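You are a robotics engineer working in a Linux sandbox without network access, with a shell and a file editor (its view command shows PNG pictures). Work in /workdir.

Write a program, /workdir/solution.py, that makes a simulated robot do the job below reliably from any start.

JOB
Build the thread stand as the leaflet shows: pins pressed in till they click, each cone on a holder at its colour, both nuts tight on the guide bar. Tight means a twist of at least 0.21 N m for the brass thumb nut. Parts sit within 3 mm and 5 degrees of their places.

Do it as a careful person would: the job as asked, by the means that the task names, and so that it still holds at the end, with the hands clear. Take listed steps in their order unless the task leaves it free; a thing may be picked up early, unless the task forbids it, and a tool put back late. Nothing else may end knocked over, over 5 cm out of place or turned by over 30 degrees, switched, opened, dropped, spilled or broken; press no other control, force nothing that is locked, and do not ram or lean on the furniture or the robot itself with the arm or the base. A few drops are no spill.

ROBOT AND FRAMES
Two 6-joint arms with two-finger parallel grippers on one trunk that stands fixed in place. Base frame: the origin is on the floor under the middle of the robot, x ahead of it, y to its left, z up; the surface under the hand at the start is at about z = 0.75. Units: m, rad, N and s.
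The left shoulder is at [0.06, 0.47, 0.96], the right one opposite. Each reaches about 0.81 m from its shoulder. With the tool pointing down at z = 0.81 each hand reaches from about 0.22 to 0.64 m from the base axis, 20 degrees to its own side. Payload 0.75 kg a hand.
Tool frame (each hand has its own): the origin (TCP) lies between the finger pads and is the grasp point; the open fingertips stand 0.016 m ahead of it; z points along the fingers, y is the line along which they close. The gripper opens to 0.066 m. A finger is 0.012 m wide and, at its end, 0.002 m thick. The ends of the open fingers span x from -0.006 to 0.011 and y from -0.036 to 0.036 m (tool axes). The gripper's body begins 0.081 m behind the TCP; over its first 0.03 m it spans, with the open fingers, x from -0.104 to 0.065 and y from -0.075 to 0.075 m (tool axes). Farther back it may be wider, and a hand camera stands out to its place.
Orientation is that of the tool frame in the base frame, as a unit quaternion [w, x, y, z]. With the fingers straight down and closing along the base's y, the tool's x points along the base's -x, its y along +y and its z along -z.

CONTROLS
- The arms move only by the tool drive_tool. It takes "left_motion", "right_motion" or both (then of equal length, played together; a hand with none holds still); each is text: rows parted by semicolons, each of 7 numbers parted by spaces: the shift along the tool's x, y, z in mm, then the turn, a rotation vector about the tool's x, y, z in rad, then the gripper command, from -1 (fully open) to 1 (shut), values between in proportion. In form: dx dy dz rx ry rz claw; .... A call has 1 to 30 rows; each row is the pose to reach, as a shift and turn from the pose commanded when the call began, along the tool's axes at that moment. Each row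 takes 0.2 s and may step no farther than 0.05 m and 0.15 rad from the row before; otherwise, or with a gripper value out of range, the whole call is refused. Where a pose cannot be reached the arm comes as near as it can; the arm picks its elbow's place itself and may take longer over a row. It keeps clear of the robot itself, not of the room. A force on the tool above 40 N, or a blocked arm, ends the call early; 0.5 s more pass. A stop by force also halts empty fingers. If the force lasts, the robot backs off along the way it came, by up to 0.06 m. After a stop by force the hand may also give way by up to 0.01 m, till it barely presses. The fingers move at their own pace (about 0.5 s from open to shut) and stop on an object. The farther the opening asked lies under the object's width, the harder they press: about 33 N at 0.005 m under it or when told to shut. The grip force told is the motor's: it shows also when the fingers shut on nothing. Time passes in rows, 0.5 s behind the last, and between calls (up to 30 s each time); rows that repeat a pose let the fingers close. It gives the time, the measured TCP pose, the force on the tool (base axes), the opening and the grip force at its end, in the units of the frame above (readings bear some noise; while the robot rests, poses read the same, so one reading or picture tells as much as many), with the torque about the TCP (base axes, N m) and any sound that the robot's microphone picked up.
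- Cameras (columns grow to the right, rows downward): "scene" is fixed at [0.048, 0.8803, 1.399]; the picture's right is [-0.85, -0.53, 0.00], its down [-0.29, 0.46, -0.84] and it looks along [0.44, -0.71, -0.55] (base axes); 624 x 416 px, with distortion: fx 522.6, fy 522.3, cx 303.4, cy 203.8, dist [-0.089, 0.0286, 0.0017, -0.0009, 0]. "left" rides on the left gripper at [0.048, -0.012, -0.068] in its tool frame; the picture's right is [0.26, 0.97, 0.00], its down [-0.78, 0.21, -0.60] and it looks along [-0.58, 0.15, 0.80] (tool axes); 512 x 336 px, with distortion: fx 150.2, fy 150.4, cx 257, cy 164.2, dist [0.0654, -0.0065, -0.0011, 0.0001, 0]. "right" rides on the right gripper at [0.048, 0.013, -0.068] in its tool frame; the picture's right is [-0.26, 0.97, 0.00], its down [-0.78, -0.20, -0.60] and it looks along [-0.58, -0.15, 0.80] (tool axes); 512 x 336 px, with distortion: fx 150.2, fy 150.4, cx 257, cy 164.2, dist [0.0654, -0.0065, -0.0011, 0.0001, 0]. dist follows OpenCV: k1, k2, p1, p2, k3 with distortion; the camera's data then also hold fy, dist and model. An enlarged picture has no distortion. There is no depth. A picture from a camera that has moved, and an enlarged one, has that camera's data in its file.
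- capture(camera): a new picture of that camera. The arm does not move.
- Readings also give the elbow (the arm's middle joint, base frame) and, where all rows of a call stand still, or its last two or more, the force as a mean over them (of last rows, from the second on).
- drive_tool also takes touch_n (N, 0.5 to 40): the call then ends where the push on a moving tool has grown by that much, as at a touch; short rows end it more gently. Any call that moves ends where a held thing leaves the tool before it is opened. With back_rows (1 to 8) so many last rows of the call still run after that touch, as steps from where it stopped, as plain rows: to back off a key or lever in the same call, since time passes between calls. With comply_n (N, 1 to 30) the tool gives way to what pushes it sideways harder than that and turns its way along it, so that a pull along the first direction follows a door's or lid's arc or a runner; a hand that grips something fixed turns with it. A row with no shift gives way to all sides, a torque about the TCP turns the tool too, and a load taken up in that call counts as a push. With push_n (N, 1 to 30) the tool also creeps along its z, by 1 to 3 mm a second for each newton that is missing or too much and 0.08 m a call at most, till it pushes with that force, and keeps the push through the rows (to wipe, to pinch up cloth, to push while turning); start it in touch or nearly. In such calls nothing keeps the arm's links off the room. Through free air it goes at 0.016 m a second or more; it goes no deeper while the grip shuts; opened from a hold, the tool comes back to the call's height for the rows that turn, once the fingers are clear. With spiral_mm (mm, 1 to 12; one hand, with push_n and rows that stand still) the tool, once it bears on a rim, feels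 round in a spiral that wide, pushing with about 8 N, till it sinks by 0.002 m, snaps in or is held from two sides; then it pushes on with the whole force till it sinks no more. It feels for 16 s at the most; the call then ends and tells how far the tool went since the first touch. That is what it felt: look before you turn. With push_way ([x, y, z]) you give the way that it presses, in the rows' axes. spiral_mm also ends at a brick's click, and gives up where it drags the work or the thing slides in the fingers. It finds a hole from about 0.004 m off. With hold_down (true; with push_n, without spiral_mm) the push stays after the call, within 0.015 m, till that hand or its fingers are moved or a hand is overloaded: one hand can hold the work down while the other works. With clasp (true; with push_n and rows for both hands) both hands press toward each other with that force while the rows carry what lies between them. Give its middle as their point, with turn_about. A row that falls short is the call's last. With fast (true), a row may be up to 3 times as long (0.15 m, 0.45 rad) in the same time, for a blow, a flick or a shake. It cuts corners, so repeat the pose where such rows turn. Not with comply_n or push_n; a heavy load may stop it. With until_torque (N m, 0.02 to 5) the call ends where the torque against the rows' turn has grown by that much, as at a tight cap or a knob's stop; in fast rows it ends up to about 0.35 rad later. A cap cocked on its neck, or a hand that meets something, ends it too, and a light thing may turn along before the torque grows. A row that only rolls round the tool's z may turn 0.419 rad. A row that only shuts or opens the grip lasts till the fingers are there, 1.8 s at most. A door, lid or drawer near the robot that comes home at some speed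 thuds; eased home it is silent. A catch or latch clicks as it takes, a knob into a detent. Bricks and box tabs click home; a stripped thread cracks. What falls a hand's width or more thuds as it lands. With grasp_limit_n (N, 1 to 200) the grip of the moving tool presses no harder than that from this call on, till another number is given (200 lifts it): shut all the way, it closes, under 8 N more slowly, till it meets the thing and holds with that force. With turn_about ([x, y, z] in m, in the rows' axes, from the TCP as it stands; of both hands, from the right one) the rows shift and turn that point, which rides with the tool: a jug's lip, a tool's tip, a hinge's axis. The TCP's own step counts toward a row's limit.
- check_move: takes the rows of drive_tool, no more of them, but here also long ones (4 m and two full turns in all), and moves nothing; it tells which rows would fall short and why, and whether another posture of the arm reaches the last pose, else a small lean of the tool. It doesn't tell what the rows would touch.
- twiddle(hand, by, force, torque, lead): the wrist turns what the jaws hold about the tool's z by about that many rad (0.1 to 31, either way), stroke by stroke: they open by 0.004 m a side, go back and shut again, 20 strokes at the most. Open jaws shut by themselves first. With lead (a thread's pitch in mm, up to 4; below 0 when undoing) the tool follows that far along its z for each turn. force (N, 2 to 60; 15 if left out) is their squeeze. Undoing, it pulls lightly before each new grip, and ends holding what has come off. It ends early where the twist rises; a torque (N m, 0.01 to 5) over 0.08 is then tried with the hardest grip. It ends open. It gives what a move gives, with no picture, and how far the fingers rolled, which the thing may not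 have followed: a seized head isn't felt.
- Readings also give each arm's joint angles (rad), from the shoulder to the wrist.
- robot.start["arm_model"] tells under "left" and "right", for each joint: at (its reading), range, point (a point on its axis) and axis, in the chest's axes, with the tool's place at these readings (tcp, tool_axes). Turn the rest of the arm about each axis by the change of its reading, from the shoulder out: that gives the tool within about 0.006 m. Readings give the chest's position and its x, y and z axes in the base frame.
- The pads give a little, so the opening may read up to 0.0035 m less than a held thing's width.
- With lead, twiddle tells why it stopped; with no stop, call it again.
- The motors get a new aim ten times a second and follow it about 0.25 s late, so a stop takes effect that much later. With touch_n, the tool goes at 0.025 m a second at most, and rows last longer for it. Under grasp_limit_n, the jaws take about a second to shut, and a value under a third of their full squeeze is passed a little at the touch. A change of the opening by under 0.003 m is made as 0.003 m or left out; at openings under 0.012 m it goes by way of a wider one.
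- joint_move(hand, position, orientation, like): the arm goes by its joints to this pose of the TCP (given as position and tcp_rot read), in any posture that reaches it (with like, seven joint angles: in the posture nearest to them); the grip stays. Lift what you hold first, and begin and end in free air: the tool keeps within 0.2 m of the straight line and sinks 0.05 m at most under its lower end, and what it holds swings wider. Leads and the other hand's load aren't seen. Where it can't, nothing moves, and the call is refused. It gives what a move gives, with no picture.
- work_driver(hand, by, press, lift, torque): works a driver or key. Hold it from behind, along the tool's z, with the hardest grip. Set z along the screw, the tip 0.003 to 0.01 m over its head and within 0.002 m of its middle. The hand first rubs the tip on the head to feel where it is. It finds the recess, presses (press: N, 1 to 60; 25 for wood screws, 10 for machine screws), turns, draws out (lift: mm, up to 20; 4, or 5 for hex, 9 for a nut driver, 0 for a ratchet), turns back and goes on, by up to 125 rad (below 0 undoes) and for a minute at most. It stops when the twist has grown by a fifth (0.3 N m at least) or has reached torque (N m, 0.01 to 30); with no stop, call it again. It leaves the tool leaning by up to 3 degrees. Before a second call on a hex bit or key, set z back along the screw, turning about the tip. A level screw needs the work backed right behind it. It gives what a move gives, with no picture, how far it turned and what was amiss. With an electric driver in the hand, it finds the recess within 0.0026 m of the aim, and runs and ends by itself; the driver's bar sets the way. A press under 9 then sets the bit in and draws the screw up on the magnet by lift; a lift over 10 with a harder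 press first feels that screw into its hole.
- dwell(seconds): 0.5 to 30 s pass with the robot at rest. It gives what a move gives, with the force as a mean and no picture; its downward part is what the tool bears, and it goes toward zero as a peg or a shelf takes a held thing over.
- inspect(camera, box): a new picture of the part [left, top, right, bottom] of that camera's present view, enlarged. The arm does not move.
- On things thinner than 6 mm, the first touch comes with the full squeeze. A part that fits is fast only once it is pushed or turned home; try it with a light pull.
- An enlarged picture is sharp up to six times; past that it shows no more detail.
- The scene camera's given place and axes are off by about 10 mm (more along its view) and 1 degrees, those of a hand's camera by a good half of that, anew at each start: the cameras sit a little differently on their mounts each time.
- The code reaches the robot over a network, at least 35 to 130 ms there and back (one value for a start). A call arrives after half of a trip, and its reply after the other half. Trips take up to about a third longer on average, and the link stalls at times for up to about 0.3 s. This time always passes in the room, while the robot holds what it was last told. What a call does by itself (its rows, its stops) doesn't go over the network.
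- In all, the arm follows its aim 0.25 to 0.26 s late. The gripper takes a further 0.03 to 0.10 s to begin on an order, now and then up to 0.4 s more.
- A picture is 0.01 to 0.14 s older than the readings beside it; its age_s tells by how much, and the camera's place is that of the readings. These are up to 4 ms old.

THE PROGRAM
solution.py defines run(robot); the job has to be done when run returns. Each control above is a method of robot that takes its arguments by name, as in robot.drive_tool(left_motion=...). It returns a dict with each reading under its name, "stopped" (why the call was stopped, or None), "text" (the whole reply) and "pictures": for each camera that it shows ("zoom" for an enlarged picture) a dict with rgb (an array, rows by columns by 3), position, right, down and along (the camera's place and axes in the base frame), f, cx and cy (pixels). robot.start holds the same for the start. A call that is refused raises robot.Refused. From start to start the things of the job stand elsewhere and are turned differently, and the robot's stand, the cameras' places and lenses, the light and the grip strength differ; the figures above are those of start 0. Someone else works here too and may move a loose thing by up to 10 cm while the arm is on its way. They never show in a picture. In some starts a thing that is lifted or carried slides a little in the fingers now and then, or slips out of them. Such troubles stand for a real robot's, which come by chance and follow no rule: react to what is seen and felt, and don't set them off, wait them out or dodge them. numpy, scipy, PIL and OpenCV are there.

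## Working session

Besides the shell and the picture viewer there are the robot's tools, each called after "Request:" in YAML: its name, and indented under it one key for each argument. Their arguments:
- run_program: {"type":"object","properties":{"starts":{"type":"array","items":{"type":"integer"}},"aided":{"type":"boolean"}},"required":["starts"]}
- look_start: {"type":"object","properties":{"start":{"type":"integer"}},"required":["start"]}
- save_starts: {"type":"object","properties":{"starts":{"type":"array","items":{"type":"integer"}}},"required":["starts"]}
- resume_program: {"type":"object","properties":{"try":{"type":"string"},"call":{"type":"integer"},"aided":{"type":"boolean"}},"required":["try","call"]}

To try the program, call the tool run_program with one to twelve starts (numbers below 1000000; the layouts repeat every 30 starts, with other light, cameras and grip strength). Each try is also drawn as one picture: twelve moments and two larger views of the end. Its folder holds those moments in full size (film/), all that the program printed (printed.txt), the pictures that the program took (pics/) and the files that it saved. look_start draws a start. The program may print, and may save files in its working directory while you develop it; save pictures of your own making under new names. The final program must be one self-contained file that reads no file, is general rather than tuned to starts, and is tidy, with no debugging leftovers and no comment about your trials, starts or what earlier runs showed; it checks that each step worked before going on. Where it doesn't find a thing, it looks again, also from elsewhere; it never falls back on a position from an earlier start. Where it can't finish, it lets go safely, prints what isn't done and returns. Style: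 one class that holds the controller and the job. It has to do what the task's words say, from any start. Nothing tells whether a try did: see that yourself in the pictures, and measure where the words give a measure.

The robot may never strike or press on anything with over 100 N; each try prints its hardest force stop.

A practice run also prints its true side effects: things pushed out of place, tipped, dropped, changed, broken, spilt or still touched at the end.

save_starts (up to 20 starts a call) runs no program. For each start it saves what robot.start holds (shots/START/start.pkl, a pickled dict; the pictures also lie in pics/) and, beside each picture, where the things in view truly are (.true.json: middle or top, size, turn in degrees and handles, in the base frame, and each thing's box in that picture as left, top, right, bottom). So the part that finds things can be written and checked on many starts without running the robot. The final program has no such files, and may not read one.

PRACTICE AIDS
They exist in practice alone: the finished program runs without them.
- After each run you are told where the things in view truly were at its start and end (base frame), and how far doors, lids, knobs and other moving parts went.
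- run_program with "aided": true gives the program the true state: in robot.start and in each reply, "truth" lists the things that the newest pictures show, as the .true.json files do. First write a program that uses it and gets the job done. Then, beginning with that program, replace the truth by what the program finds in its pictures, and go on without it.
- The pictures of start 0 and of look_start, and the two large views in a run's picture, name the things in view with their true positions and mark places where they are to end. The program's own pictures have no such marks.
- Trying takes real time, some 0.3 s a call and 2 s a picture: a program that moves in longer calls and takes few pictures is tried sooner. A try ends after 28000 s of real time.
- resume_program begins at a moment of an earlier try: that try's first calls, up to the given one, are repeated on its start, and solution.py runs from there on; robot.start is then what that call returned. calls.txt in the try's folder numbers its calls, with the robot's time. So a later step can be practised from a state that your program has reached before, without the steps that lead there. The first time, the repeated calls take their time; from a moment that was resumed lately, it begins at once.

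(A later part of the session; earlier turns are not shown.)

```bash
cd /workdir; cat src/d_handle.py
```

```text
    # ---------------------------------------------------------------- close looks

    def close_view(self, arm, part, guess, margin, span=(0, 1)):
        """A picture of the span of a part's height, as large as it can be."""
        shape = SHAPES[part.kind]
        edge, _ = usable_edges(self.lens(arm), shape, guess, self.balls([part]))
        level = apply(inverse(guess), edge[:, :3])[:, 2] / shape.height
        points = edge[(level > span[0] - 0.01) & (level < span[1] + 0.01), :3]
        return self.zoom(arm, points, margin) if len(points) > 8 else self.view(arm)

    def locate(self, arm, part, spread):
        """Measures where a part lies that is believed to be within about spread of its known pose."""
        view, middle = self.close_view(arm, part, part.pose, 0.004 + 2 * spread), middle_of(part.kind, part.pose)
        fallen = tilt_of(part.pose) > 0.5
        loose = fallen or part.kind in ("holder", "cone")
        lying_rod, frame = fallen and part.kind in RODS, pose(place=middle)
        sink = 0.001 if lying_rod else min(spread, 0.004 if loose else 0.002)
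        tries = [(part.pose, (spread, spread, sink, tilt, tilt, tilt + 0.01)) for tilt in (0.01, 0.1)[:1 + loose]]
        if part.kind == "pin" and part.seat is not None:
            frame, tries = self.base @ pose(place=HOLES[part.seat]), [(part.pose, (0.001, 0.001, 0.002, 0.04, 0.04, 0))]
        elif part.kind in ("pin", "mast") and fallen:
            tries.append((rod_poses(part.kind, middle, part.pose[:3, 2])[1], tries[-1][1]))
        fits = [fit_shape([view], SHAPES[part.kind], guess, frame, six, self.balls([part])) for guess, six in tries]
        fit = max(fits, key=lambda fit: fit.share + 0.05 * (fit is fits[0]))
        if fit.share < (0.66 if lying_rod else KINDS[part.kind].sure):
            self.lose(part)
            raise Setback(f"a {part.kind} is not where it was")
        part.pose = fit.pose

    def look_in_hand(self, arm, views=None):
        """Measures how the held part lies between the fingers, and returns its pose."""
        part, tool = arm.held, self.tool(arm)
        guess, play, best = tool @ arm.in_hand, KINDS[part.kind].play, None
        views = views or [self.close_view(arm, part, guess, 0.008, (0, 0.6 if part.kind == "mast" else 1))]
        frame = tool @ pose(rotation([0, np.arctan2(arm.in_hand[0, 2], arm.in_hand[2, 2]), 0]))
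        for slide, turn in ((0.0015, 1), (0.006, 4)):
            across, along = (0.0015, 0) if part.kind == "mast" else (slide, slide)
            spread = (across, 0.0007, along, play, turn * max(1.5 * play, 0.03), play)
            fit = fit_shape(views, HELD_SHAPES[part.kind], guess, frame, spread, self.balls())
            if best is None or fit.share > best.share + 0.06:
                best = fit
            if best.share > 0.75:
                break
        if best.share > 0.45:
            arm.in_hand = inverse(tool) @ best.pose
        return tool @ arm.in_hand

    def screens(self, arm):
        """The balls that hide things from a hand's camera."""
        if arm.held is None:
            return self.balls()
        return np.vstack([self.balls(), moved_balls(self.tool(arm) @ arm.in_hand, BALLS[arm.held.kind])])

    def see_base(self, arm, near):
        """Takes the base to be where this camera sees it now, and returns the view."""
        view = self.view(arm)
        for doubt in (1, 2.5):
            fit = fit_base(view, flattened(self.base), pose(place=near),
                           doubt * np.array([0.003, 0.003, 0.002, 0.012, 0.012, 0.02]),
                           (10 * doubt, 6 * doubt, 4, 2, 2), self.screens(arm))
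            if fit.count > 8 and fit.share > 0.5:
                self.set_base(fit.pose)
                return view
            if fit.tried < 20:
                return view
        self.base_lost = True
        raise Setback("the base is not where it was")

    def see_foot(self, arm, mouth):
        """Measures the held part's foot and the base round a mouth in one close picture."""
        spot, foot = apply(self.base, mouth), self.tool(arm) @ arm.in_hand
        view = self.zoom(arm, np.array([spot, *apply(foot, [(0, 0, 0), (0, 0, 0.04)])]), 0.018)
        self.look_in_hand(arm, [self.view(arm), view] if arm.held.kind == "mast" else [view])
        fit = fit_base(view, self.base, pose(place=spot), (0.001, 0.001, 0, 0, 0, 0.005), (8, 4, 3), self.screens(arm))
        if fit.count > 5:
            self.set_base(fit.pose)
        return view

    def see_stud(self, arm, tip):
        """Where a stud's tip truly is, in the base's frame."""
        guess = self.base @ pose(place=tip)
        view = self.zoom(arm, apply(guess, [(0, 0, 0), (0, 0, -0.012)]), 0.014)
        held = moved_balls(self.tool(arm) @ arm.in_hand, BALLS["nut"])
        fit = fit_shape([view], SHAPES["stud"], guess, guess, (0.002, 0.002, 0.0003, 0.003, 0.003, 0), held)
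        return apply(inverse(self.base), fit.pose[:3, 3]) if fit.share > 0.5 else tip

    # ---------------------------------------------------------------- taking and letting go

    def settle(self, arm, target, within=0.001, tries=2):
        """Moves to a pose, and again if it is not there, then aiming a little past it."""
        for again in range(tries):
            off = (self.tool(arm) - target)[:3, 3]
            if np.linalg.norm(off * [1, 1, 0.6]) > within:
                self.move(arm, shifted(target, -0.4 * bool(again) * np.clip(off, -0.004, 0.004)), step=0.015)

    def hover(self, arm, target, z):
        """A pose at the height z from which the camera sees what is to be taken at target."""
        back = 0.6 * (z - target[2, 3]) * target[:3, 2] * [1, 1, 0] / target[2, 2]
        return self.raised(arm, shifted(target, back), z)

    def take(self, part, leg):
        """Grasps a part as planned for a leg of its way, and lifts it free."""
        arm, grasp = leg.arm, leg.grasp
        kind, planned, balls = KINDS[part.kind], part.pose, moved_balls(part.pose, BALLS[part.kind])
        low = max((balls[:, 2] + balls[:, 3]).max() + 0.035, (planned @ grasp)[2, 3] + 0.05)
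        arm.opening = kind.opening
        with trying_hold(part, planned @ grasp):
            self.travel(arm, self.hover(arm, planned @ grasp, max(low, SAFE_HEIGHT + 0.018)))
        self.review(self.view(arm) if part.seat is None else self.see_base(arm, planned[:3, 3]))
        self.locate(arm, part, 0.005)
        if low < SAFE_HEIGHT:
            self.move(arm, self.hover(arm, part.pose @ grasp, low))
            self.locate(arm, part, 0.002)
        if np.abs(to_twist(inverse(planned) @ part.pose) / [1, 1, 1, 12, 12, 12]).max() > 0.016:
            part.pose = settled(part.kind, part.pose)
            raise Setback(f"a {part.kind} lies otherwise than it seemed")
        target = part.pose @ grasp
        goal = shifted(target, UP * max(0.001 - tips_height(target, kind.opening), 0))
        with trying_hold(part, target):
            self.move(arm, self.hover(arm, goal, (low + goal[2, 3]) / 2), goal, step=0.014)
            self.settle(arm, goal)
            before = self.tool(arm)
            self.grip(arm, 0)
            if not self.grips(arm, part.kind):
                raise Setback(f"the fingers have missed a {part.kind}")
            arm.in_hand = shifted(inverse(leg.square), apply(inverse(before), target[:3, 3]) * [1, 0, 1])
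            self.lift(arm, part)
        self.look_in_hand(arm)

    def lift(self, arm, part):
        """Draws a gripped part up and free; out of a seat, along the seat's axis."""
        start, rise = self.tool(arm), KINDS[part.kind].rise
        if part.seat is not None:
            held, seat = start @ arm.in_hand, self.seat_stop(part.kind, part.seat).pose
            start = self.holding(arm, flat_pose(*seat[:2, 3], heading(held), held[2, 3]))
            rise = KINDS[part.kind].depth + 0.014
        with suppress(Setback):
            self.move(arm, start, shifted(start, UP * rise), step=0.012)
        if not self.grips(arm, part.kind) or (self.tool(arm) - start)[2, 3] < rise - 0.01:
            self.lose(part)
            raise Setback(f"a {part.kind} does not come up with the fingers")
        arm.held, part.seat = part, None

    @staticmethod
    def holding(arm, place, above=0.0):
        """The tool's pose that puts the held part at a place, or so far above it."""
        return shifted(place, UP * above) @ inverse(arm.in_hand)

    def let_go(self, arm, opening, rise):
        """Eases off, opens the fingers and draws them up."""
        self.move(arm, self.tool(arm))
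        if arm.held is not None:
            arm.held.pose, arm.held = self.tool(arm) @ arm.in_hand, None
        self.grip(arm, opening)
        self.move(arm, self.hover(arm, self.tool(arm), self.tool(arm)[2, 3] + rise), step=0.02)

    def set_down(self, arm, place):
        """Puts the held part on the table."""
        part = arm.held
        self.travel(arm, self.holding(arm, place, 0.03))
        self.look_in_hand(arm)
        self.move(arm, self.holding(arm, place, 0.005), self.holding(arm, place, -0.002), step=0.008)
        self.let_go(arm, KINDS[part.kind].opening, 0.06)
        part.pose = settled(part.kind, shifted(place, (part.pose - place)[:3, 3] * [1, 1, 0]))
        self.locate(arm, part, 0.003)
        part.pose = settled(part.kind, part.pose)

    def dislodge(self, part):
        """Rakes a part that cannot be grasped where it lies towards more room, with the tips of the shut fingers."""
        balls, middle = moved_balls(part.pose, BALLS[part.kind]), middle_of(part.kind, part.pose)
        ways = ring_edge((0, 0, 0), 1, 16)[:, :3]
        room = least_room(self.table_room([part]), 0.04 * ways, balls, balls[:, 3])
        way = ways[(np.minimum(room, 0.05) + 0.1 * ways @ ((0.4, 0, 0) - middle)).argmax()]
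        in_line = np.abs((balls[:, :3] - middle) @ np.cross(UP, way)) < balls[:, 3]
        behind = ((middle - balls[:, :3]) @ way + balls[:, 3])[in_line].max() - 0.0025
        yaws = np.arctan2(way[1], way[0]) + np.radians([-110, -90, -70, 70, 90, 110])
        arm, rot = self.upright_hand(part, middle - behind * way + UP * 0.03, 0, (0, 15, -15, 30), yaws)

        def tips_at(ahead, above):
            tips = middle_of(part.kind, part.pose) + (ahead - behind) * way + UP * above
            return pose(rot, tips - 0.016 * rot[:, 2])

        arm.opening = KINDS[part.kind].opening
        self.travel(arm, tips_at(0, 0.07))
        self.locate(arm, part, 0.004)
        self.grip(arm, 0)
        self.move(arm, tips_at(0, 0.03))
        self.settle(arm, tips_at(0, 0.016))
        self.move(arm, tips_at(0, 0.003), tips_at(0.008, 0), tips_at(0.04, 0), step=0.004)
        self.move(arm, tips_at(0.034, 0), tips_at(0.034, 0.07))
        self.lose(part, middle + 0.04 * way)

    # ---------------------------------------------------------------- starting parts into their seats

    def peck(self, arm, target, depth):
        """Lifts the tool a little, brings it over target and lowers it lightly. Returns how far it sank."""
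        here, heights = self.tool(arm), np.arange(0.005, -depth - 1e-4, -0.001)
        path = [shifted(here, UP * (target[2, 3] + 0.004 - here[2, 3]))] + [shifted(target, UP * z) for z in heights]
        self.follow(arm, path, pushes=np.r_[np.zeros(len(path) - 2), 1, 2])
        return target[2, 3] - self.tool(arm)[2, 3]

    def feel_down(self, arm, depth):
        """Lowers the tool a little at a time until it bears on something."""
        start, before = self.tool(arm), 0
        for z in np.arange(0.004, depth, 0.004):
            self.follow(arm, [shifted(start, -UP * (z - 0.002)), shifted(start, -UP * z)])
            sunk = (start - self.tool(arm))[2, 3]
            if z - sunk > 0.003 and sunk - before < 0.002 and (self.force(arm)[2] > 7 or z - sunk > 0.009):
                return
            before = sunk
        raise Setback(f"the {arm.held.kind} meets nothing where it should")

    def enter_pin(self, arm, seat):
        """Pecks at a hole with the held pin, seeing each time by how much it has missed."""
        mouth = shifted(seat, UP * KINDS["pin"].depth)
        self.travel(arm, self.holding(arm, self.base @ mouth, 0.024))
        self.see_base(arm, apply(self.base, mouth[:3, 3]))
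        self.see_foot(arm, mouth[:3, 3])
        self.move(arm, self.holding(arm, self.base @ mouth, 0.007))
        self.see_foot(arm, mouth[:3, 3])
        lead = np.zeros(3)
        for attempt in range(14):
            scatter = 0.0003 * SPIRAL[max(attempt - 3, 0)]
            self.peck(arm, shifted(self.holding(arm, self.base @ mouth), lead + scatter), 0.003)
            eye = self.see_foot(arm, mouth[:3, 3]).pose[:3, 3]
            foot, spot = apply(self.tool(arm), arm.in_hand[:3, 3]), apply(self.base, mouth[:3, 3])
            if self.clicked or (foot[2] < spot[2] - 0.0014 and np.linalg.norm((foot - spot)[:2]) < 0.0025):
                return
            lead -= 0.5 * (eye + (foot - eye) * (spot[2] - eye[2]) / (foot[2] - eye[2]) - spot - scatter)
        raise Setback("a pin does not find its hole")

    def enter_over(self, arm, seat):
        """Starts the held holder or cone over a pin, or the held nut over a stud."""
        kind = arm.held.kind
        tip = shifted(seat, UP * KINDS[kind].depth)
        self.travel(arm, self.holding(arm, self.base @ tip, 0.034 if kind == "nut" else 0.014))
        self.see_base(arm, apply(self.base, tip[:3, 3]))
        self.look_in_hand(arm)
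        if kind == "nut":
            tip[:3, 3] = self.see_stud(arm, tip[:3, 3])
        self.move(arm, self.holding(arm, self.base @ tip, 0.006), step=0.015)
        for attempt in range(14):
            self.peck(arm, shifted(self.holding(arm, self.base @ tip), 0.0009 * SPIRAL[attempt]), 0.006)
            if (self.look_in_hand(arm) - self.base @ tip)[2, 3] < -0.003:
                return
        raise Setback(f"a {kind} does not go on")

    def enter_mast(self, arm, seat):
        """Dips one corner of the held mast into a socket, draws it to the walls, and rights the mast."""
        mouth = seat[:3, 3] + UP * KINDS["mast"].depth
        towards = np.sign(apply(inverse(self.base @ pose(place=mouth)), arm.points[1])) * [1, 1, 0]

        def leaning(degrees, short, z):
            rot = rotation(np.cross(UP, towards) * np.radians(degrees))
            foot = mouth + towards * (0.0073 - short / 1000) + UP * z / 1000 - rot @ (towards * 0.007)
            return self.holding(arm, self.base @ pose(rot @ seat[:3, :3], foot))

        def sunk(degrees):
            return leaning(degrees, 0, 0)[2, 3] - self.tool(arm)[2, 3]

        self.travel(arm, leaning(0, 7, 36))
        self.see_base(arm, apply(self.base, mouth))
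        for _ in range(4):
            self.see_foot(arm, mouth)
            self.move(arm, leaning(0, 7, 30))
            self.feel_down(arm, 0.06)
            arm.in_hand = arm.in_hand @ pose(place=UP * (leaning(0, 7, 0) - self.tool(arm))[2, 3])
            self.move(arm, leaning(0, 7, 8), leaning(7, 10, 8))
            self.see_foot(arm, mouth)
            self.move(arm, leaning(7, 10, 6))
            self.follow(arm, [leaning(7, 2.5 + 2 * z, z) for z in (3.5, 3, 2.5, 2)])
            self.see_foot(arm, mouth)
            dip = (*np.arange(1, -2.6, -0.5), -3.5, -4.5, -5.5, -6)
            self.follow(arm, [leaning(7, max(2.5 + 2 * z, -2.4), z) for z in dip])
            self.see_foot(arm, mouth)
            if sunk(7) > 0.0012:
                self.follow(arm, [leaning(7 * (1 - t), 2 * t - 1.7, -6 - 6 * t) for t in np.linspace(0.1, 1, 10)])
                if sunk(0) > 0.007:
                    return
            self.move(arm, shifted(self.tool(arm), UP * 0.02), leaning(0, 7, 36))
        raise Setback("a mast does not go into its socket")

    def enter_bar(self, arm, seat):
        """Pecks with the held bar until one of its holes is on a stud, and swings it about that one to the other.

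        The bar pivots between the pads, so the tool sinks by half a stud's length with each end that goes on.
        """
        length = KINDS["bar"].depth
        self.travel(arm, self.holding(arm, self.base @ seat, length + 0.02))
        self.look_in_hand(arm)
        in_hand = arm.in_hand

        def ends_on(ends, known):
            along = unit(ends[1] - ends[0])
            rot = np.c_[along, np.cross(UP, along), UP] @ seat[:3, :3]
            level = self.base @ pose(rot, ends.mean(0)) @ inverse(in_hand)
            if self.peck(arm, shifted(level, -UP * known * length / 2), 0.006) > 0.003:
                self.feel_down(arm, length + 0.012)
            return round(2 * (level - self.tool(arm))[2, 3] / length - 0.1)

        tips = SEATS["nut"] + UP * KINDS["nut"].depth
        for offset in 0.0013 * SPIRAL:
            ends = tips + offset * [[1, 1, 0], [1, -1, 0]]
            count = ends_on(ends, 0)
            if count > 0:
                break
        if count == 1:
            lying = inverse(self.base) @ self.look_in_hand(arm) @ pose(seat[:3, :3].T)
            high, arm.in_hand = int(lying[2, 0] > 0), in_hand
            for across in (0, 2, -2, 4, -4, 1, -1, 3, -3, 5.5, -5.5, 7, -7):
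                if count < 2:
                    ends[high, 1] = tips[high, 1] + across / 1000
                    count = ends_on(ends, 1)
        if count < 2:
            raise Setback("the bar does not go on the studs")

    # ---------------------------------------------------------------- bringing parts home

    def lower(self, arm, seat):
        """Slides the held part down to its seat."""
        if arm.held.kind == "cone":
            self.move(arm, self.holding(arm, self.base @ seat, 0.012), step=0.012)
            self.see_base(arm, apply(self.base, seat[:3, 3]))
            self.look_in_hand(arm)
            self.settle(arm, self.holding(arm, self.base @ seat, 0.004), 0.0008, 3)
        if arm.held.kind == "mast":
            # A mast that jams half way in slides home by itself once it is let go.
            self.move(arm, self.holding(arm, self.base @ seat, 0.016), step=0.008)
            if (self.tool(arm) - self.holding(arm, self.base @ seat))[2, 3] < 0.022:
                return self.move(arm, self.holding(arm, self.base @ seat, -0.003), step=0.008)
        for beyond in (0.003, 0.008):
            self.move(arm, self.holding(arm, self.base @ seat, -beyond), step=0.008)
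            if (self.tool(arm) - self.holding(arm, self.base @ seat))[2, 3] < 0.001 + beyond / 2:
                return
        raise Setback(f"a {arm.held.kind} sticks above its seat")

    def press(self, arm, target, hardest, floor):
        """Pushes down ever harder, circling over target, till it clicks or the tool is down to floor above target."""
        lead, push, ramp = np.zeros(3), 4, int(hardest / 4)
        with suppress(Setback):
            for step in range(2 * ramp + 2):
                off = (self.tool(arm) - target)[:3, 3]
                if self.clicked or off[2] < floor:
                    break
                lead -= 0.6 * (off * [1, 1, 0] - 0.0006 * SPIRAL[max(step - ramp, 0)])
                push += np.clip(1.2 * (hardest - self.force(arm)[2]), -4, 5)
                self.follow(arm, [shifted(target, lead + UP * off[2])] * 2, pushes=[push] * 2)

    def stick_in(self, arm, seat, final):
        """Pushes the held pin into its hole, so far that it stands by itself, or further if final."""
        home = self.holding(arm, self.base @ seat)
        self.press(arm, home, *((12, 0) if final else (6, 0.005)))
        if not self.clicked:
            self.see_foot(arm, seat[:3, 3] + UP * KINDS["pin"].depth)
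            if self.tool(arm)[2, 3] - min(home[2, 3], self.holding(arm, self.base @ seat)[2, 3]) > 0.007:
                raise Setback("a pin does not go into its hole")

    def upright_hand(self, part, spot, gap, leans, yaws=np.arange(24) * np.pi / 12):
        """The arm and the turn of its hand that best bring the fingers down on a spot of a part."""
        turns = list(product(yaws, np.radians(leans)))
        tools, costs = np.array([pose(hand_rotation(*turn), spot) for turn in turns]), []
        for arm in self.arms.values():
            change = [np.linalg.norm(rotvec(inverse(self.tool(arm)) @ tool)) for tool in tools]
            costs.append(self.tool_costs(arm, tools, gap, self.balls([part]), 0.035) + 0.3 * np.array(change)
                         + (np.array(turns)[:, 1] / 0.2) ** 2 + arm.parked)
        hand, turn = np.unravel_index(np.argmin(costs), np.shape(costs))
        if np.isinf(costs[hand][turn]):
            raise Unfinished(f"a {part.kind} is out of reach")
        return self.arms[HANDS[hand]], tools[turn, :3, :3]

    def press_pin(self, part):
        """Presses a pin home with the tips of the shut fingers."""
        height = UP * SHAPES["pin"].height
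        arm, rot = self.upright_hand(part, apply(part.pose, height) + UP * 0.016, 0, (0, 10, 20, 30))
        tip = rot @ [np.clip(-20 * rot[2, 0], -1, 1) * 0.005, 0, 0.016]
        arm.opening = KINDS["pin"].opening
        self.travel(arm, pose(rot, apply(part.pose, height) - tip + UP * 0.022))
        self.see_base(arm, part.pose[:3, 3])
        self.locate(arm, part, 0.003)
        self.grip(arm, 0)
        touch, seat = pose(rot, apply(part.pose, height) - tip), self.seat_stop("pin", part.seat).pose
        self.move(arm, shifted(touch, UP * 0.004), step=0.01)
        self.settle(arm, shifted(touch, UP * 0.004), 0.0015)
        self.follow(arm, [shifted(touch, UP * 0.002), touch, touch], pushes=[0, 4, 8])
        self.press(arm, pose(rot, apply(seat, height) - tip), 32, -0.008)
        part.done = self.clicked
        if part.done:
            part.pose = seat
        self.move(arm, self.tool(arm), shifted(touch, UP * 0.03), step=0.015)

    def twist(self, arm):
        """Grips a nut hard and turns it on in small steps, until it is tight or runs free. Returns the twist."""
        self.grip(arm, 0)
        for step in range(14):
            self.roll(arm, 0.045)
            twist = self.reading[arm.hand + "_moment"][2]
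            if twist > TIGHT or (step > 3 and twist < FREE):
                break
        return twist

    def tighten(self, part):
        """Spins a nut down its stud with a light grip, stroke by stroke, and twists it tight."""
        seat, opening = SEATS["nut"][part.seat], 0.038
        arm, rot = self.upright_hand(part, apply(self.base, seat + UP * 0.025), opening, (0,))
        arm.opening, twist, resists = opening, 0, False

        def centre(within):
            upright = hand_rotation(tool_angles(self.tool(arm))[0])
            self.settle(arm, pose(upright, part.pose[:3, 3] + UP * 0.021), within, 3)

        self.travel(arm, pose(rot, part.pose[:3, 3] + UP * 0.055))
        self.see_base(arm, part.pose[:3, 3])
        self.locate(arm, part, 0.003)
        for _ in range(20):
            self.roll(arm, -2.7 - self.wound(arm))
            self.locate(arm, part, 0.002)
            above = apply(inverse(self.base), part.pose[:3, 3])[2] - seat[2]
            if twist > TIGHT:
                part.done, part.twist = above < 0.003, twist
                break
            centre(0.0013)
            if resists:
                twist = self.twist(arm)
                resists = twist > FREE
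            else:
                self.grip(arm, 0, force=7)
                resists = self.roll(arm, 4.9, until_torque=0.06) or above < 0.001
            self.grip(arm, opening)
            centre(0.004)
        self.move(arm, shifted(self.tool(arm), UP * 0.04))
        self.roll(arm, -self.wound(arm))
        if not part.done:
            raise Setback("a nut does not come tight on the bar")
```

```bash
cd /workdir; cat src/f_job.py src/z_run.py; cat src/a2_shapes.py
```

```text
    # ---------------------------------------------------------------- the job

    def recover(self):
        """After a setback: notes what the fingers have lost, and lifts the hands clear."""
        for arm in self.arms.values():
            if arm.held is not None and not self.grips(arm, arm.held.kind):
                self.lose(arm.held, self.tool(arm)[:3, 3])
                arm.held = None
            if arm.parked:
                continue
            if arm.held is None:
                self.grip(arm, min(self.gap(arm) + 0.02, OPEN))
            with suppress(Setback):
                self.move(arm, self.raised(arm, self.tool(arm), min(self.tool(arm)[2, 3] + 0.08, 1.06)), step=0.015)

    def put_away(self, arm):
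        """Puts what a hand holds down on a bare spot of the table."""
        room = np.minimum(self.table_room(), 0.06) - 0.05 * np.linalg.norm(GRID - (0.4, 0.25 * arm.side), axis=2)
        place = flat_pose(*GRID.reshape(-1, 2)[room.argmax()], heading(self.tool(arm) @ arm.in_hand))
        self.set_down(arm, place)

    def mount(self, arm, seat, index, final):
        """Puts the held part into a seat, to stay there if final."""
        part = arm.held
        enter = {"pin": self.enter_pin, "mast": self.enter_mast, "bar": self.enter_bar}.get(part.kind, self.enter_over)
        enter(arm, seat)
        if part.kind == "pin":
            self.stick_in(arm, seat, final)
        elif part.kind != "nut":
            self.lower(arm, seat)
        self.let_go(arm, KINDS[part.kind].opening, 0.042 if part.kind != "mast" else 0.095)
        part.seat, part.done = index, part.kind == "pin" and self.clicked
        if part.kind in ("pin", "nut"):
            part.pose = self.base @ shifted(seat, UP * (0 if part.done else 0.005))
        else:
            part.pose = self.base @ seat
            self.see_base(arm, part.pose[:3, 3])
            self.locate(arm, part, 0.002)
            part.done = self.is_home(part) and final

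    def is_home(self, part):
        """Whether a part, as it was last seen, sits in its seat."""
        off = inverse(self.seat_stop(part.kind, part.seat).pose) @ part.pose
        aside = 0.0025 if part.kind == "cone" else 0.0045
        return np.linalg.norm(off[:2, 3]) < aside and off[2, 3] < 0.004 and tilt_of(off) < 0.06

    def next_part(self, kind, index):
        """The part that is easiest to bring to a seat."""
        parts = [part for part in self.parts if part.kind == kind and not part.done
                 and (kind != "cone" or part.colour == THREADS[index])]
        put = self.grasp_costs(parts[0], self.seat_stop(kind, index)).min(2)

        def ease(part):
            take = self.grasp_costs(part, SimpleNamespace(pose=part.pose, seat=None)).min(2)
            return part.seat != index, part.seat is None, min((take + put).min(), 20 + take.min())

        return min(parts, key=ease)

    def come_at(self, part):
        """Deals with a part that no hold reaches: looks at it anew, and if that does not help, moves it."""
        if part.seat is not None or (part.kind in ("pin", "mast") and tilt_of(part.pose) < 0.5):
            part.blocked = False
        if part.blocked:
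            self.dislodge(part)
        else:
            self.lose(part)
        part.blocked = not part.blocked

    def advance(self, kind, index):
        """Does the next thing towards filling a seat."""
        part, self.clicked = self.next_part(kind, index), False
        if kind == "pin" and part.seat == index:
            return self.press_pin(part)
        if kind == "nut" and part.seat == index:
            return self.tighten(part)
        leg = self.plan_leg(part, self.seat_stop(kind, index))
        if leg is None:
            return self.come_at(part)
        seat = inverse(self.base) @ leg.pose
        if kind == "bar" and leg.seat is not None:
            # Once it is in the hand, the bar hides the base from the camera.
            self.travel(leg.arm, shifted(leg.pose @ leg.square, UP * 0.04))
            self.see_base(leg.arm, leg.pose[:3, 3])
        self.take(part, leg)
        for tries_left in (2, 1, 0):
            try:
                if leg.seat is None:
                    return self.set_down(leg.arm, leg.pose)
                return self.mount(leg.arm, seat, leg.seat, leg.seat == index)
            except Setback:
                self.recover()
                if leg.arm.held is None:
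                    return
                if self.base_lost or not tries_left:
                    return self.put_away(leg.arm)

    def fill(self, kind, index):
        """Fills one seat, putting right what goes wrong on the way."""
        steps = 0
        while not any(part.done and part.kind == kind and part.seat == index for part in self.parts):
            steps += 1
            if steps > 14:
                raise Unfinished(f"a {kind} could not be fitted")
            try:
                if self.base_lost:
                    self.find_base()
                self.find_lost()
                self.advance(kind, index)
            except (Setback, self.robot.Refused):
                self.recover()

    def build(self):
        """The whole job, in the leaflet's order."""
        self.survey()
        self.place_base()
        for kind, seats in SEATS.items():
            side = 1 if kind in ("holder", "cone") else -1
            for index in np.argsort(side * apply(self.base, seats)[:, 1]):
                self.fill(kind, index)

    def stand_down(self):
        """Puts down what the hands still hold, and takes them out of the way."""
        with suppress(Unfinished, self.robot.Refused):
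            self.recover()
        for arm in self.arms.values():
            with suppress(Unfinished, self.robot.Refused):
                if arm.held is not None:
                    self.put_away(arm)
        for arm in self.arms.values():
            with suppress(Unfinished, self.robot.Refused):
                self.park(arm)

    def left_undone(self):
        """For each kind of part that is not all fitted, how many are missing."""
        missing = {kind: len(seats) - sum(part.done for part in self.parts if part.kind == kind)
                   for kind, seats in SEATS.items()}
        return ", ".join(f"{count} x {kind}" for kind, count in missing.items() if count)


def run(robot):
    builder = ThreadStandBuilder(robot)
    try:
        builder.build()
        twists = " and ".join(f"{part.twist:.2f}" for part in builder.parts if part.kind == "nut")
        print(f"The thread stand is built. The nuts were tightened with {twists} N m at the wrist.")
    except (Unfinished, robot.Refused) as trouble:
        print(f"Stopped: {trouble}. Not fitted: {builder.left_undone()}.")
    finally:
        builder.stand_down()


# -------------------------------------------------------------------- shapes of the parts

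def make_shape(profile, rings=(), spacing=0.004):
    """A solid from its sections (z, half width, squareness[, half length]) in mm, foot first.

    rings are circles (x, z, radius, facing up or down) on its flat faces.
    """
    table = np.array([(*row, row[1])[:4] if len(row) > 2 else (*row, 0, row[1]) for row in profile], float)
    z, half_y, square, half_x = (table * [0.001, 0.001, 1, 0.001]).T
    angle = np.arange(32) * np.pi / 16
    circle = np.c_[np.cos(angle), np.sin(angle)]
    outline = np.where(square[:, None, None] > 0, circle / np.abs(circle).max(1)[:, None], circle)
    grid = np.dstack([outline * np.c_[half_x, half_y][:, None], np.tile(z[:, None], 32)])
    ahead = np.roll(grid, -1, 1)
    faces = unit(np.cross(ahead[:-1] - grid[1:], ahead[1:] - grid[:-1]))
    capped = np.concatenate([np.tile(-UP, (1, 32, 1)), faces, np.tile(UP, (1, 32, 1))])
    segments = np.vstack([np.dstack([grid, ahead, capped[:-1], capped[1:]]).reshape(-1, 12),
                          np.dstack([grid[:-1], grid[1:], np.roll(faces, 1, 1), faces]).reshape(-1, 12)])
    edges = []
    for a, b, one, other in segments.reshape(-1, 4, 3):
        count = int(np.ceil(np.linalg.norm(b - a) / spacing))
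        if count and one @ other < 0.9999:
            edge = line_edge(a, b, count, 0.5 / count)
            edges.append(np.c_[edge, np.tile(np.r_[one, other, np.linalg.norm(b - a) / count], (count, 1))])
    for x, height, radius, facing in rings:
        edge = ring_edge(np.array([x, 0, height]) / 1000, radius / 1000, 24)
        edges.append(np.c_[edge, np.tile(np.r_[facing * UP, -facing * UP * 1e-3, radius / 3800], (24, 1))])
    return SimpleNamespace(z=z + 1e-7 * np.arange(len(z)), half_x=half_x, half_y=half_y, square=square,
                           height=z[-1], edges=np.vstack(edges), grid=grid)


def inside(shape, points, skin):
    """Whether points, in the shape's frame, lie deeper in it than skin."""
    x, y, z = np.moveaxis(points, -1, 0)
    deep = np.ones(z.shape, bool)
    for level in (z - skin, z + skin):
        u = np.abs(x) / np.maximum(np.interp(level, shape.z, shape.half_x, 0, 0) - skin, 1e-9)
        v = np.abs(y) / np.maximum(np.interp(level, shape.z, shape.half_y, 0, 0) - skin, 1e-9)
        deep &= np.where(np.interp(level, shape.z, shape.square) > 0.5, np.maximum(u, v), np.hypot(u, v)) < 1
    return deep


def visible_edges(shape, place, eye):
    """The outlines and sharp edges of a shape at a place as seen from eye, and the length of each."""
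    edges = shape.edges
    sight = unit(apply(inverse(place), eye) - edges[:, :3])
    one, other = (sight * edges[:, 6:9]).sum(1) > 0, (sight * edges[:, 9:12]).sum(1) > 0
    sharp = (edges[:, 6:9] * edges[:, 9:12]).sum(1) < 0.78
    painted = np.linalg.norm(edges[:, 9:12], axis=1) < 0.5
    keep = np.where(painted, one, (one != other) | (sharp & one))
    edges, sight = edges[keep], sight[keep]
    steps = np.geomspace(0.0006, 0.12, 30)
    clear = ~inside(shape, edges[:, None, :3] + sight[:, None] * steps[:, None], 0.0002).any(1)
    return moved_edge(place, edges[clear, :6]), edges[clear, 12]


HOLDER = [(0, 30), (4, 30), (4, 19.8), (39.5, 16.6), (43, 14)]
SHAPES = {
    "pin": make_shape([(0, 2.3), (1.2, 3.5), (10, 3.5), (10, 6), (75.7, 6), (80, 4)], spacing=0.002),
    "holder": make_shape(HOLDER, [(0, 43, 6.45, 1), (0, 0, 6.45, -1)]),
    "cone": make_shape([(0, 26.7), (9, 24.2), (11.3, 27.3), (21, 27.2), (95.8, 18.5), (95.8, 14.9), (106, 13.8)],
                       [(0, 106, 11.3, 1), (0, 0, 24, -1)]),
    "mast": make_shape([(0, 7, 1), (185.8, 7, 1), (185.8, 3), (204.5, 3), (206, 2.15)]),
    "bar": make_shape([(0, 12, 1, 150), (8, 12, 1, 150)],
                      [(x, 8, 4, 1) for x in (-135, 135)] + [(x, 8, 7, 1) for x in (-99, -33, 33, 99)], 0.008),
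    "stud": make_shape([(-12, 3), (-1.5, 3), (0, 2.15)], spacing=0.001),
    "nut": make_shape([(0, 8), (5.2, 8), (7.6, 13.7), (16.4, 13.7), (17.5, 12.7)],
                      [(0, 17.5, 3.3, 1), (0, 0, 3.3, -1)], 0.002),
}

# The rubber holder squashes between the fingers, which close along its y.
HELD_SHAPES = {**SHAPES, "holder": make_shape([(1.016 * z - 0.35, 0.971 * r, 0, 1.013 * r) for z, r in HOLDER],
                                              [(0, 43.35, 6.4, 1)])}


# -------------------------------------------------------------------- fitting shapes to pictures

def finger_mask(view):
    """The pixels that the gripper's own fingers cover."""
    mask = np.zeros(view.rgb.shape[:2], np.uint8)
    outline = np.array(FINGER) / 1000
    for side in (-1, 1):
        points = apply(view.tool, (outline + [0, view.gap / 2, 0]) * [1, side, 1])
        hull = cv2.convexHull(np.clip(project(view, points), -5000, 5000).astype(np.int32))
        cv2.fillConvexPoly(mask, hull, 1)
    return mask


def edge_distances(view):
    """For each of 8 directions, how many pixels it is to the nearest edge that runs that way."""
    if not hasattr(view, "distances"):
        smooth = cv2.GaussianBlur(view.rgb, (0, 0), 1.1)
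        gx, gy = (cv2.Sobel(smooth, cv2.CV_32F, k, 1 - k) for k in (1, 0))
        xx, yy, xy = ((a * b).sum(2) for a, b in ((gx, gx), (gy, gy), (gx, gy)))
        angle, size = 0.5 * np.arctan2(2 * xy, xx - yy), 4 * np.sqrt(xx + yy)
        floor = max(np.percentile(size, 25), 6)
        edges = cv2.Canny((size * np.cos(angle)).astype(np.int16), (size * np.sin(angle)).astype(np.int16),
                          2.5 * floor, 5 * floor, L2gradient=True) > 0
        view.noise = floor / 32
        view.distances = np.array([
            cv2.distanceTransform((~(edges & (np.cos(2 * angle - k * np.pi / 4) > 0.77))).astype(np.uint8),
                                  cv2.DIST_L2, 3) for k in range(8)])
    return view.distances


def unhidden(view, points, balls):
    """Which points a view shows, past the fingers and the balls."""
    eye, pixels = view.pose[:3, 3], project(view, points)
    if not hasattr(view, "fingers"):
        view.fingers = finger_mask(view)
    keep = in_picture(view, pixels) & (apply(inverse(view.pose), points)[:, 2] > 0.02)
    keep[keep] = view.fingers[tuple(pixels[keep, ::-1].astype(int).T)] == 0
    if len(balls):
        keep &= ~in_the_way(eye, points, balls)
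    return keep


def usable_edges(view, shape, place, balls):
    """The edges of a shape that a view can show, with their weights."""
    edge, length = visible_edges(shape, place, view.pose[:3, 3])
    keep = unhidden(view, edge[:, :3], balls)
    edge, length = edge[keep], length[keep]
    ends = [project(view, edge[:, :3] + t * edge[:, 3:] * length[:, None]) for t in (0, 1)]
    return edge, np.minimum(np.linalg.norm(ends[1] - ends[0], axis=1) / 5, 1)


def fit_base(view, guess, frame, spread, reaches, balls=()):
    """The pose of the base near guess that fits a view, and the edge points that were found."""
    light, spread, x = view.rgb.min(2), np.array(spread, float), np.zeros(6)

    def placed(x):
        return frame @ from_twist(x * spread) @ inverse(frame) @ guess

    for reach in reaches:
        edge = BASE_EDGES[unhidden(view, apply(placed(x), BASE_EDGES[:, :3]), balls)]
        if len(edge) < 4:
            return SimpleNamespace(pose=guess, count=0, tried=0, share=0.0)
        pixels, normals = edge_pixels(view, moved_edge(placed(x), edge))
        found, strength = find_steps(light, pixels, normals, reach)
        miss, step = ((found - pixels) * normals).sum(1), np.zeros(6)
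        slope = np.stack([((project(view, apply(placed(x + d), edge[:, :3])) - pixels) * normals).sum(1) / 0.01
                          for d in 0.01 * np.eye(6)], 1)
        for width in reach * np.geomspace(1, 0.25, 7):
            trust = (strength > 6) / (1 + ((miss - slope @ step) / width) ** 2) ** 2
            step = np.linalg.solve(slope.T @ (slope * trust[:, None]) + np.eye(6), slope.T @ (trust * miss) - x)
        x = x + step
    good = (strength > 6) & (np.abs(miss - slope @ step) < 0.5 * reach)
    return SimpleNamespace(pose=placed(x), count=good.sum(), tried=len(good), share=good.mean(),
                           points=edge[good, :3], pixels=found[good], normals=normals[good])


def fit_shape(views, shape, guess, frame, spread, balls=()):
    """The pose of a shape near guess that best explains the edges in the views.

    spread tells how far it may lie off, along and about the axes of frame. The result holds the
    pose and the share of the shape's edges that were found there.
    """
    random, spread = np.random.default_rng(0), np.array(spread, float)

    def placed(x):
        return frame @ from_twist(x * spread) @ inverse(frame) @ guess

    def linearised(x):
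        rows = []
        for view in views:
            edge_distances(view)
            edge, weight = usable_edges(view, shape, placed(x), balls)
            pixels, normals = edge_pixels(view, edge)
            local = apply(inverse(placed(x)), edge[:, :3])
            slopes = [(project(view, apply(placed(x + d), local)) - pixels) / 0.01 for d in 0.01 * np.eye(6)]
            if len(edge):
                rows.append((view, pixels, normals, np.stack(slopes, -1), weight))
        return rows

    def refined(x, reaches):
        share = 0.0
        for reach in reaches:
            rows = []
            for view, pixels, normals, slopes, weight in linearised(x):
                found, strength = find_steps(view.rgb, pixels, normals, reach)
                rows.append((((found - pixels) * normals).sum(1), (slopes * normals[:, :, None]).sum(1), weight,
                             strength > 2.5 * view.noise))
            if not rows:
                break
            (miss, slope, weight, strong), step = map(np.concatenate, zip(*rows)), np.zeros(6)
            for _ in range(5):
                width = 0.35 * reach if reach < 4 else reach
                trust = weight * strong / (1 + ((miss - slope @ step) / width) ** 2) ** 2
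                step = np.linalg.solve(slope.T @ (slope * trust[:, None]) + np.eye(6), slope.T @ (trust * miss) - x)
            x = x + step
            share = (weight * strong * (np.abs(miss - slope @ step) < 1.2)).sum() / (weight.sum() + 1e-9)
        return SimpleNamespace(pose=placed(x), share=share)

    x, cloud = np.zeros(6), random.normal(size=(2400, 6)) * 1.2
    for shrink in 0.6 ** np.arange(7):
        cost, total = np.zeros(len(cloud)), 1e-9
        for view, pixels, normals, slopes, weight in linearised(x):
            maps = edge_distances(view)
            way = np.round(np.arctan2(normals[:, 1], normals[:, 0]) * 8 / np.pi).astype(int) % 8
            alike = np.abs(normals @ normals.T) > 0.85
            weight = weight / (alike @ weight + 1) ** 0.6
            pick = np.argsort(random.random(len(weight)) / (weight + 1e-9))[:130]
            weight, way = weight * weight.sum() / (weight[pick].sum() + 1e-9), way[pick]
            moved = (pixels[pick, :, None] + slopes[pick] @ (cloud - x).T + 0.5).astype(int)
            distance = maps[way[:, None], np.clip(moved[:, 1], 0, maps.shape[1] - 1),
                            np.clip(moved[:, 0], 0, maps.shape[2] - 1)]
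            limit = np.clip(0.5 * shrink * np.sqrt((slopes ** 2).sum(2).mean()), 2.5, 14)
            cost += weight[pick] @ np.minimum(distance / limit, 1)
            total += weight[pick].sum()
        best = cloud[np.argsort(cost / total + 0.004 * (cloud ** 2).sum(1))[:40]]
        x = best[0]
        cloud = np.vstack([best, best[random.integers(0, 40, 900)] + 0.3 * shrink * random.normal(size=(900, 6))
                           + 0.3 * (best[random.integers(0, 40, 900)] - best[random.integers(0, 40, 900)])])

    near = refined(x, (3, 2, 2))
    wide = refined(x, (12, 8, 5, 3, 2, 2)) if near.share < 0.85 else near
    return wide if wide.share > near.share + 0.04 else near
```

```bash
cd /workdir; awk '/ADVANCE holder/{f=1} f' runs/068_start302/log.txt | head -50 | cut -c1-200
```

```text
355 c231 ADVANCE holder 3
355 c232  LEG holder [587.7 171.3 759.1] ax [0.0 0.0] yaw 0 cost 8.1 left grasp 34 [15 35 0] to 3 [325.5 -143.9 765.7] ax [0.1 -0.2] yaw -63
361 c233     travel right [0.370 -0.420 1.080] [6 17 0] err [0.9 -0.4 1.4] [0.1 -0.2 0.0] F [1 0 -2] gap 0.0
365 c234     travel left [0.546 0.160 0.896] [15 35 0] err [0.8 0.3 1.6] [0.1 -0.5 -0.1] F [-6 6 0] gap 0.0559
365 c236       #77 holder [586.6 170.2 759.4] ax [-0.3 -0.1] yaw 0 sh 0.97 mv [-1.0 -1.0 0.3]
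365 c236       #78 holder [586.6 170.3 759.4] ax [-0.4 -0.1] yaw -13 sh 0.97 mv [-1.0 -1.0 0.3]
366 c237     move err [1.2 0.3 2.2] [0.1 -0.4 0.0] F [-6 6 1] gap 0.0559
366 c238       #79 holder [586.3 170.6 759.2] ax [-0.3 -0.1] yaw 0 sh 0.95 mv [-0.3 0.3 -0.2]
366 c238       #80 holder [586.3 170.6 759.2] ax [-0.3 -0.1] yaw 2 sh 0.95 mv [-0.3 0.3 -0.2]
368 c239     move err [0.2 -1.0 1.2] [0.0 -0.4 -0.3] F [-7 6 2] gap 0.0559
369 c240     move err [0.9 -1.0 0.7] [-0.1 -0.2 -0.1] F [-4 4 1] gap 0.0559
370 c241     move err [-0.6 0.7 -1.1] [-0.1 0.2 0.2] F [8 -7 -4] gap 0.0559
372 c242     grip [584.4 173.1 792.5] F [5 -5 -1] gap 0.0318
373 c243     move err [-0.1 -0.1 0.4] [0.0 0.2 0.2] F [0 -1 -4] gap 0.0318
373 c244       #81 holder [584.2 174.0 788.7] ax [0.1 -0.3] yaw 16 sh 0.90 mv [-0.5 1.0 -1.6]
378 c245     travel left [0.325 -0.144 0.884] [-62 35 -0] err [-0.9 -0.8 0.6] [-0.4 -0.1 -0.0] F [1 -2 2] gap 0.0318
378 c246       #82 base n 24 sh 0.39 mv [-2.8 2.7 0.8 0.2 -0.2 -0.1]
378 c246       #83 base n 24 sh 0.39 mv [-3.1 3.4 1.4 0.1 -0.2 -0.1]
378 c246 !! Setback the base is not where it was
380 c247     move err [-1.4 -0.6 1.0] [-0.1 0.2 -0.3] F [1 -2 -3] gap 0.0318
385 c248     travel left [0.475 0.112 0.814] [-63 35 -0] err [1.9 2.4 -0.2] [0.4 -0.0 0.4] F [2 -1 2] gap 0.0318
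385 c249       #84 holder [477.7 114.0 779.8] ax [0.0 -0.2] yaw -63 sh 0.92 mv [-0.2 -0.6 -0.1]
387 c250     move err [-0.9 0.8 2.1] [-0.1 0.2 0.2] F [-4 5 9] gap 0.0318
388 c251     move err [0.2 -0.4 0.0] [-0.0 0.0 0.1] F [-1 1 4] gap 0.0318
389 c252     grip [474.3 112.9 784.1] F [-2 1 2] gap 0.0559
391 c253     move err [-0.8 0.9 -0.6] [-0.2 0.4 -0.1] F [6 -5 -4] gap 0.0559
391 c254       #85 holder [474.9 113.3 750.9] ax [0.1 0.1] yaw 0 sh 0.92 mv [-0.4 1.0 0.9]
391 c254       #86 holder [474.8 113.3 750.9] ax [0.1 0.1] yaw 2 sh 0.94 mv [-0.4 1.0 0.9]
395 c255     travel left [0.370 0.420 1.080] [-6 17 -0] err [-0.3 -0.5 0.6] [0.2 -0.3 -0.1] F [1 -0 -3] gap 0.0559
398 c256     travel right [0.321 -0.071 0.940] [40 14 0] err [0.3 1.1 0.5] [0.2 -0.4 -0.2] F [-3 -6 -0] gap 0.0
398 c257       #87 base n 219 sh 0.92 mv [0.7 -0.2 -0.0 -0.1 0.3 -2.5]
398 c257    calib [343.7 -36.6 750.0] ax [0.0 0.0] yaw -93
403 c258     travel right [0.365 -0.105 0.920] [97 26 0] err [-1.3 -1.5 -2.6] [-0.3 0.5 -0.2] F [-0 1 2] gap 0.0
403 c259       #88 base n 124 sh 0.87 mv [1.8 -0.1 -0.3 -1.7 -0.1 -0.0]
403 c259    calib [343.7 -36.6 750.0] ax [0.0 0.0] yaw -93
408 c260     travel right [0.370 -0.420 1.080] [6 17 0] err [1.4 -0.0 2.0] [-0.1 -0.2 0.1] F [-1 0 -3] gap 0.0
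412 c261     travel left [0.324 -0.000 0.940] [-44 14 -0] err [-1.1 0.2 0.7] [0.0 -0.1 -0.0] F [-3 7 -2] gap 0.0559
412 c262       #89 base n 170 sh 0.92 mv [1.0 -0.5 -0.1 0.4 0.1 0.0]
412 c262    calib [343.6 -36.7 750.0] ax [0.0 0.0] yaw -93
416 c263     travel left [0.370 0.030 0.920] [-101 26 0] err [-1.4 -0.0 -0.4] [0.1 0.2 -0.0] F [2 -4 -1] gap 0.0559
416 c264       #90 base n 163 sh 0.85 mv [0.2 0.4 0.3 -0.2 0.3 -0.1]
416 c264    calib [343.8 -36.9 750.0] ax [0.0 0.0] yaw -93
416 c264 ADVANCE holder 3
416 c265  LEG holder [507.5 216.1 759.0] ax [0.0 0.0] yaw 0 cost 8.1 left grasp 34 [-105 35 0] to 3 [325.8 -144.2 766.0] ax [-0.0 0.0] yaw -63
421 c266     travel left [0.519 0.258 0.896] [-105 35 0] err [1.5 0.0 0.6] [-0.2 -0.1 0.2] F [-7 1 -1] gap 0.0559
421 c268       #91 holder [509.1 214.7 760.0] ax [0.0 0.1] yaw 0 sh 0.97 mv [1.6 -1.3 1.0]
421 c268       #92 holder [509.1 214.7 760.0] ax [0.0 0.0] yaw 6 sh 0.97 mv [1.6 -1.3 1.0]
422 c269     move err [0.1 -0.6 0.1] [-0.4 0.1 -0.1] F [2 -0 2] gap 0.0559
422 c270       #93 holder [509.1 215.0 760.0] ax [0.0 0.0] yaw 0 sh 0.97 mv [-0.0 0.3 -0.0]
422 c270       #94 holder [509.1 215.0 760.0] ax [0.0 0.0] yaw -5 sh 0.97 mv [-0.0 0.3 -0.0]
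```

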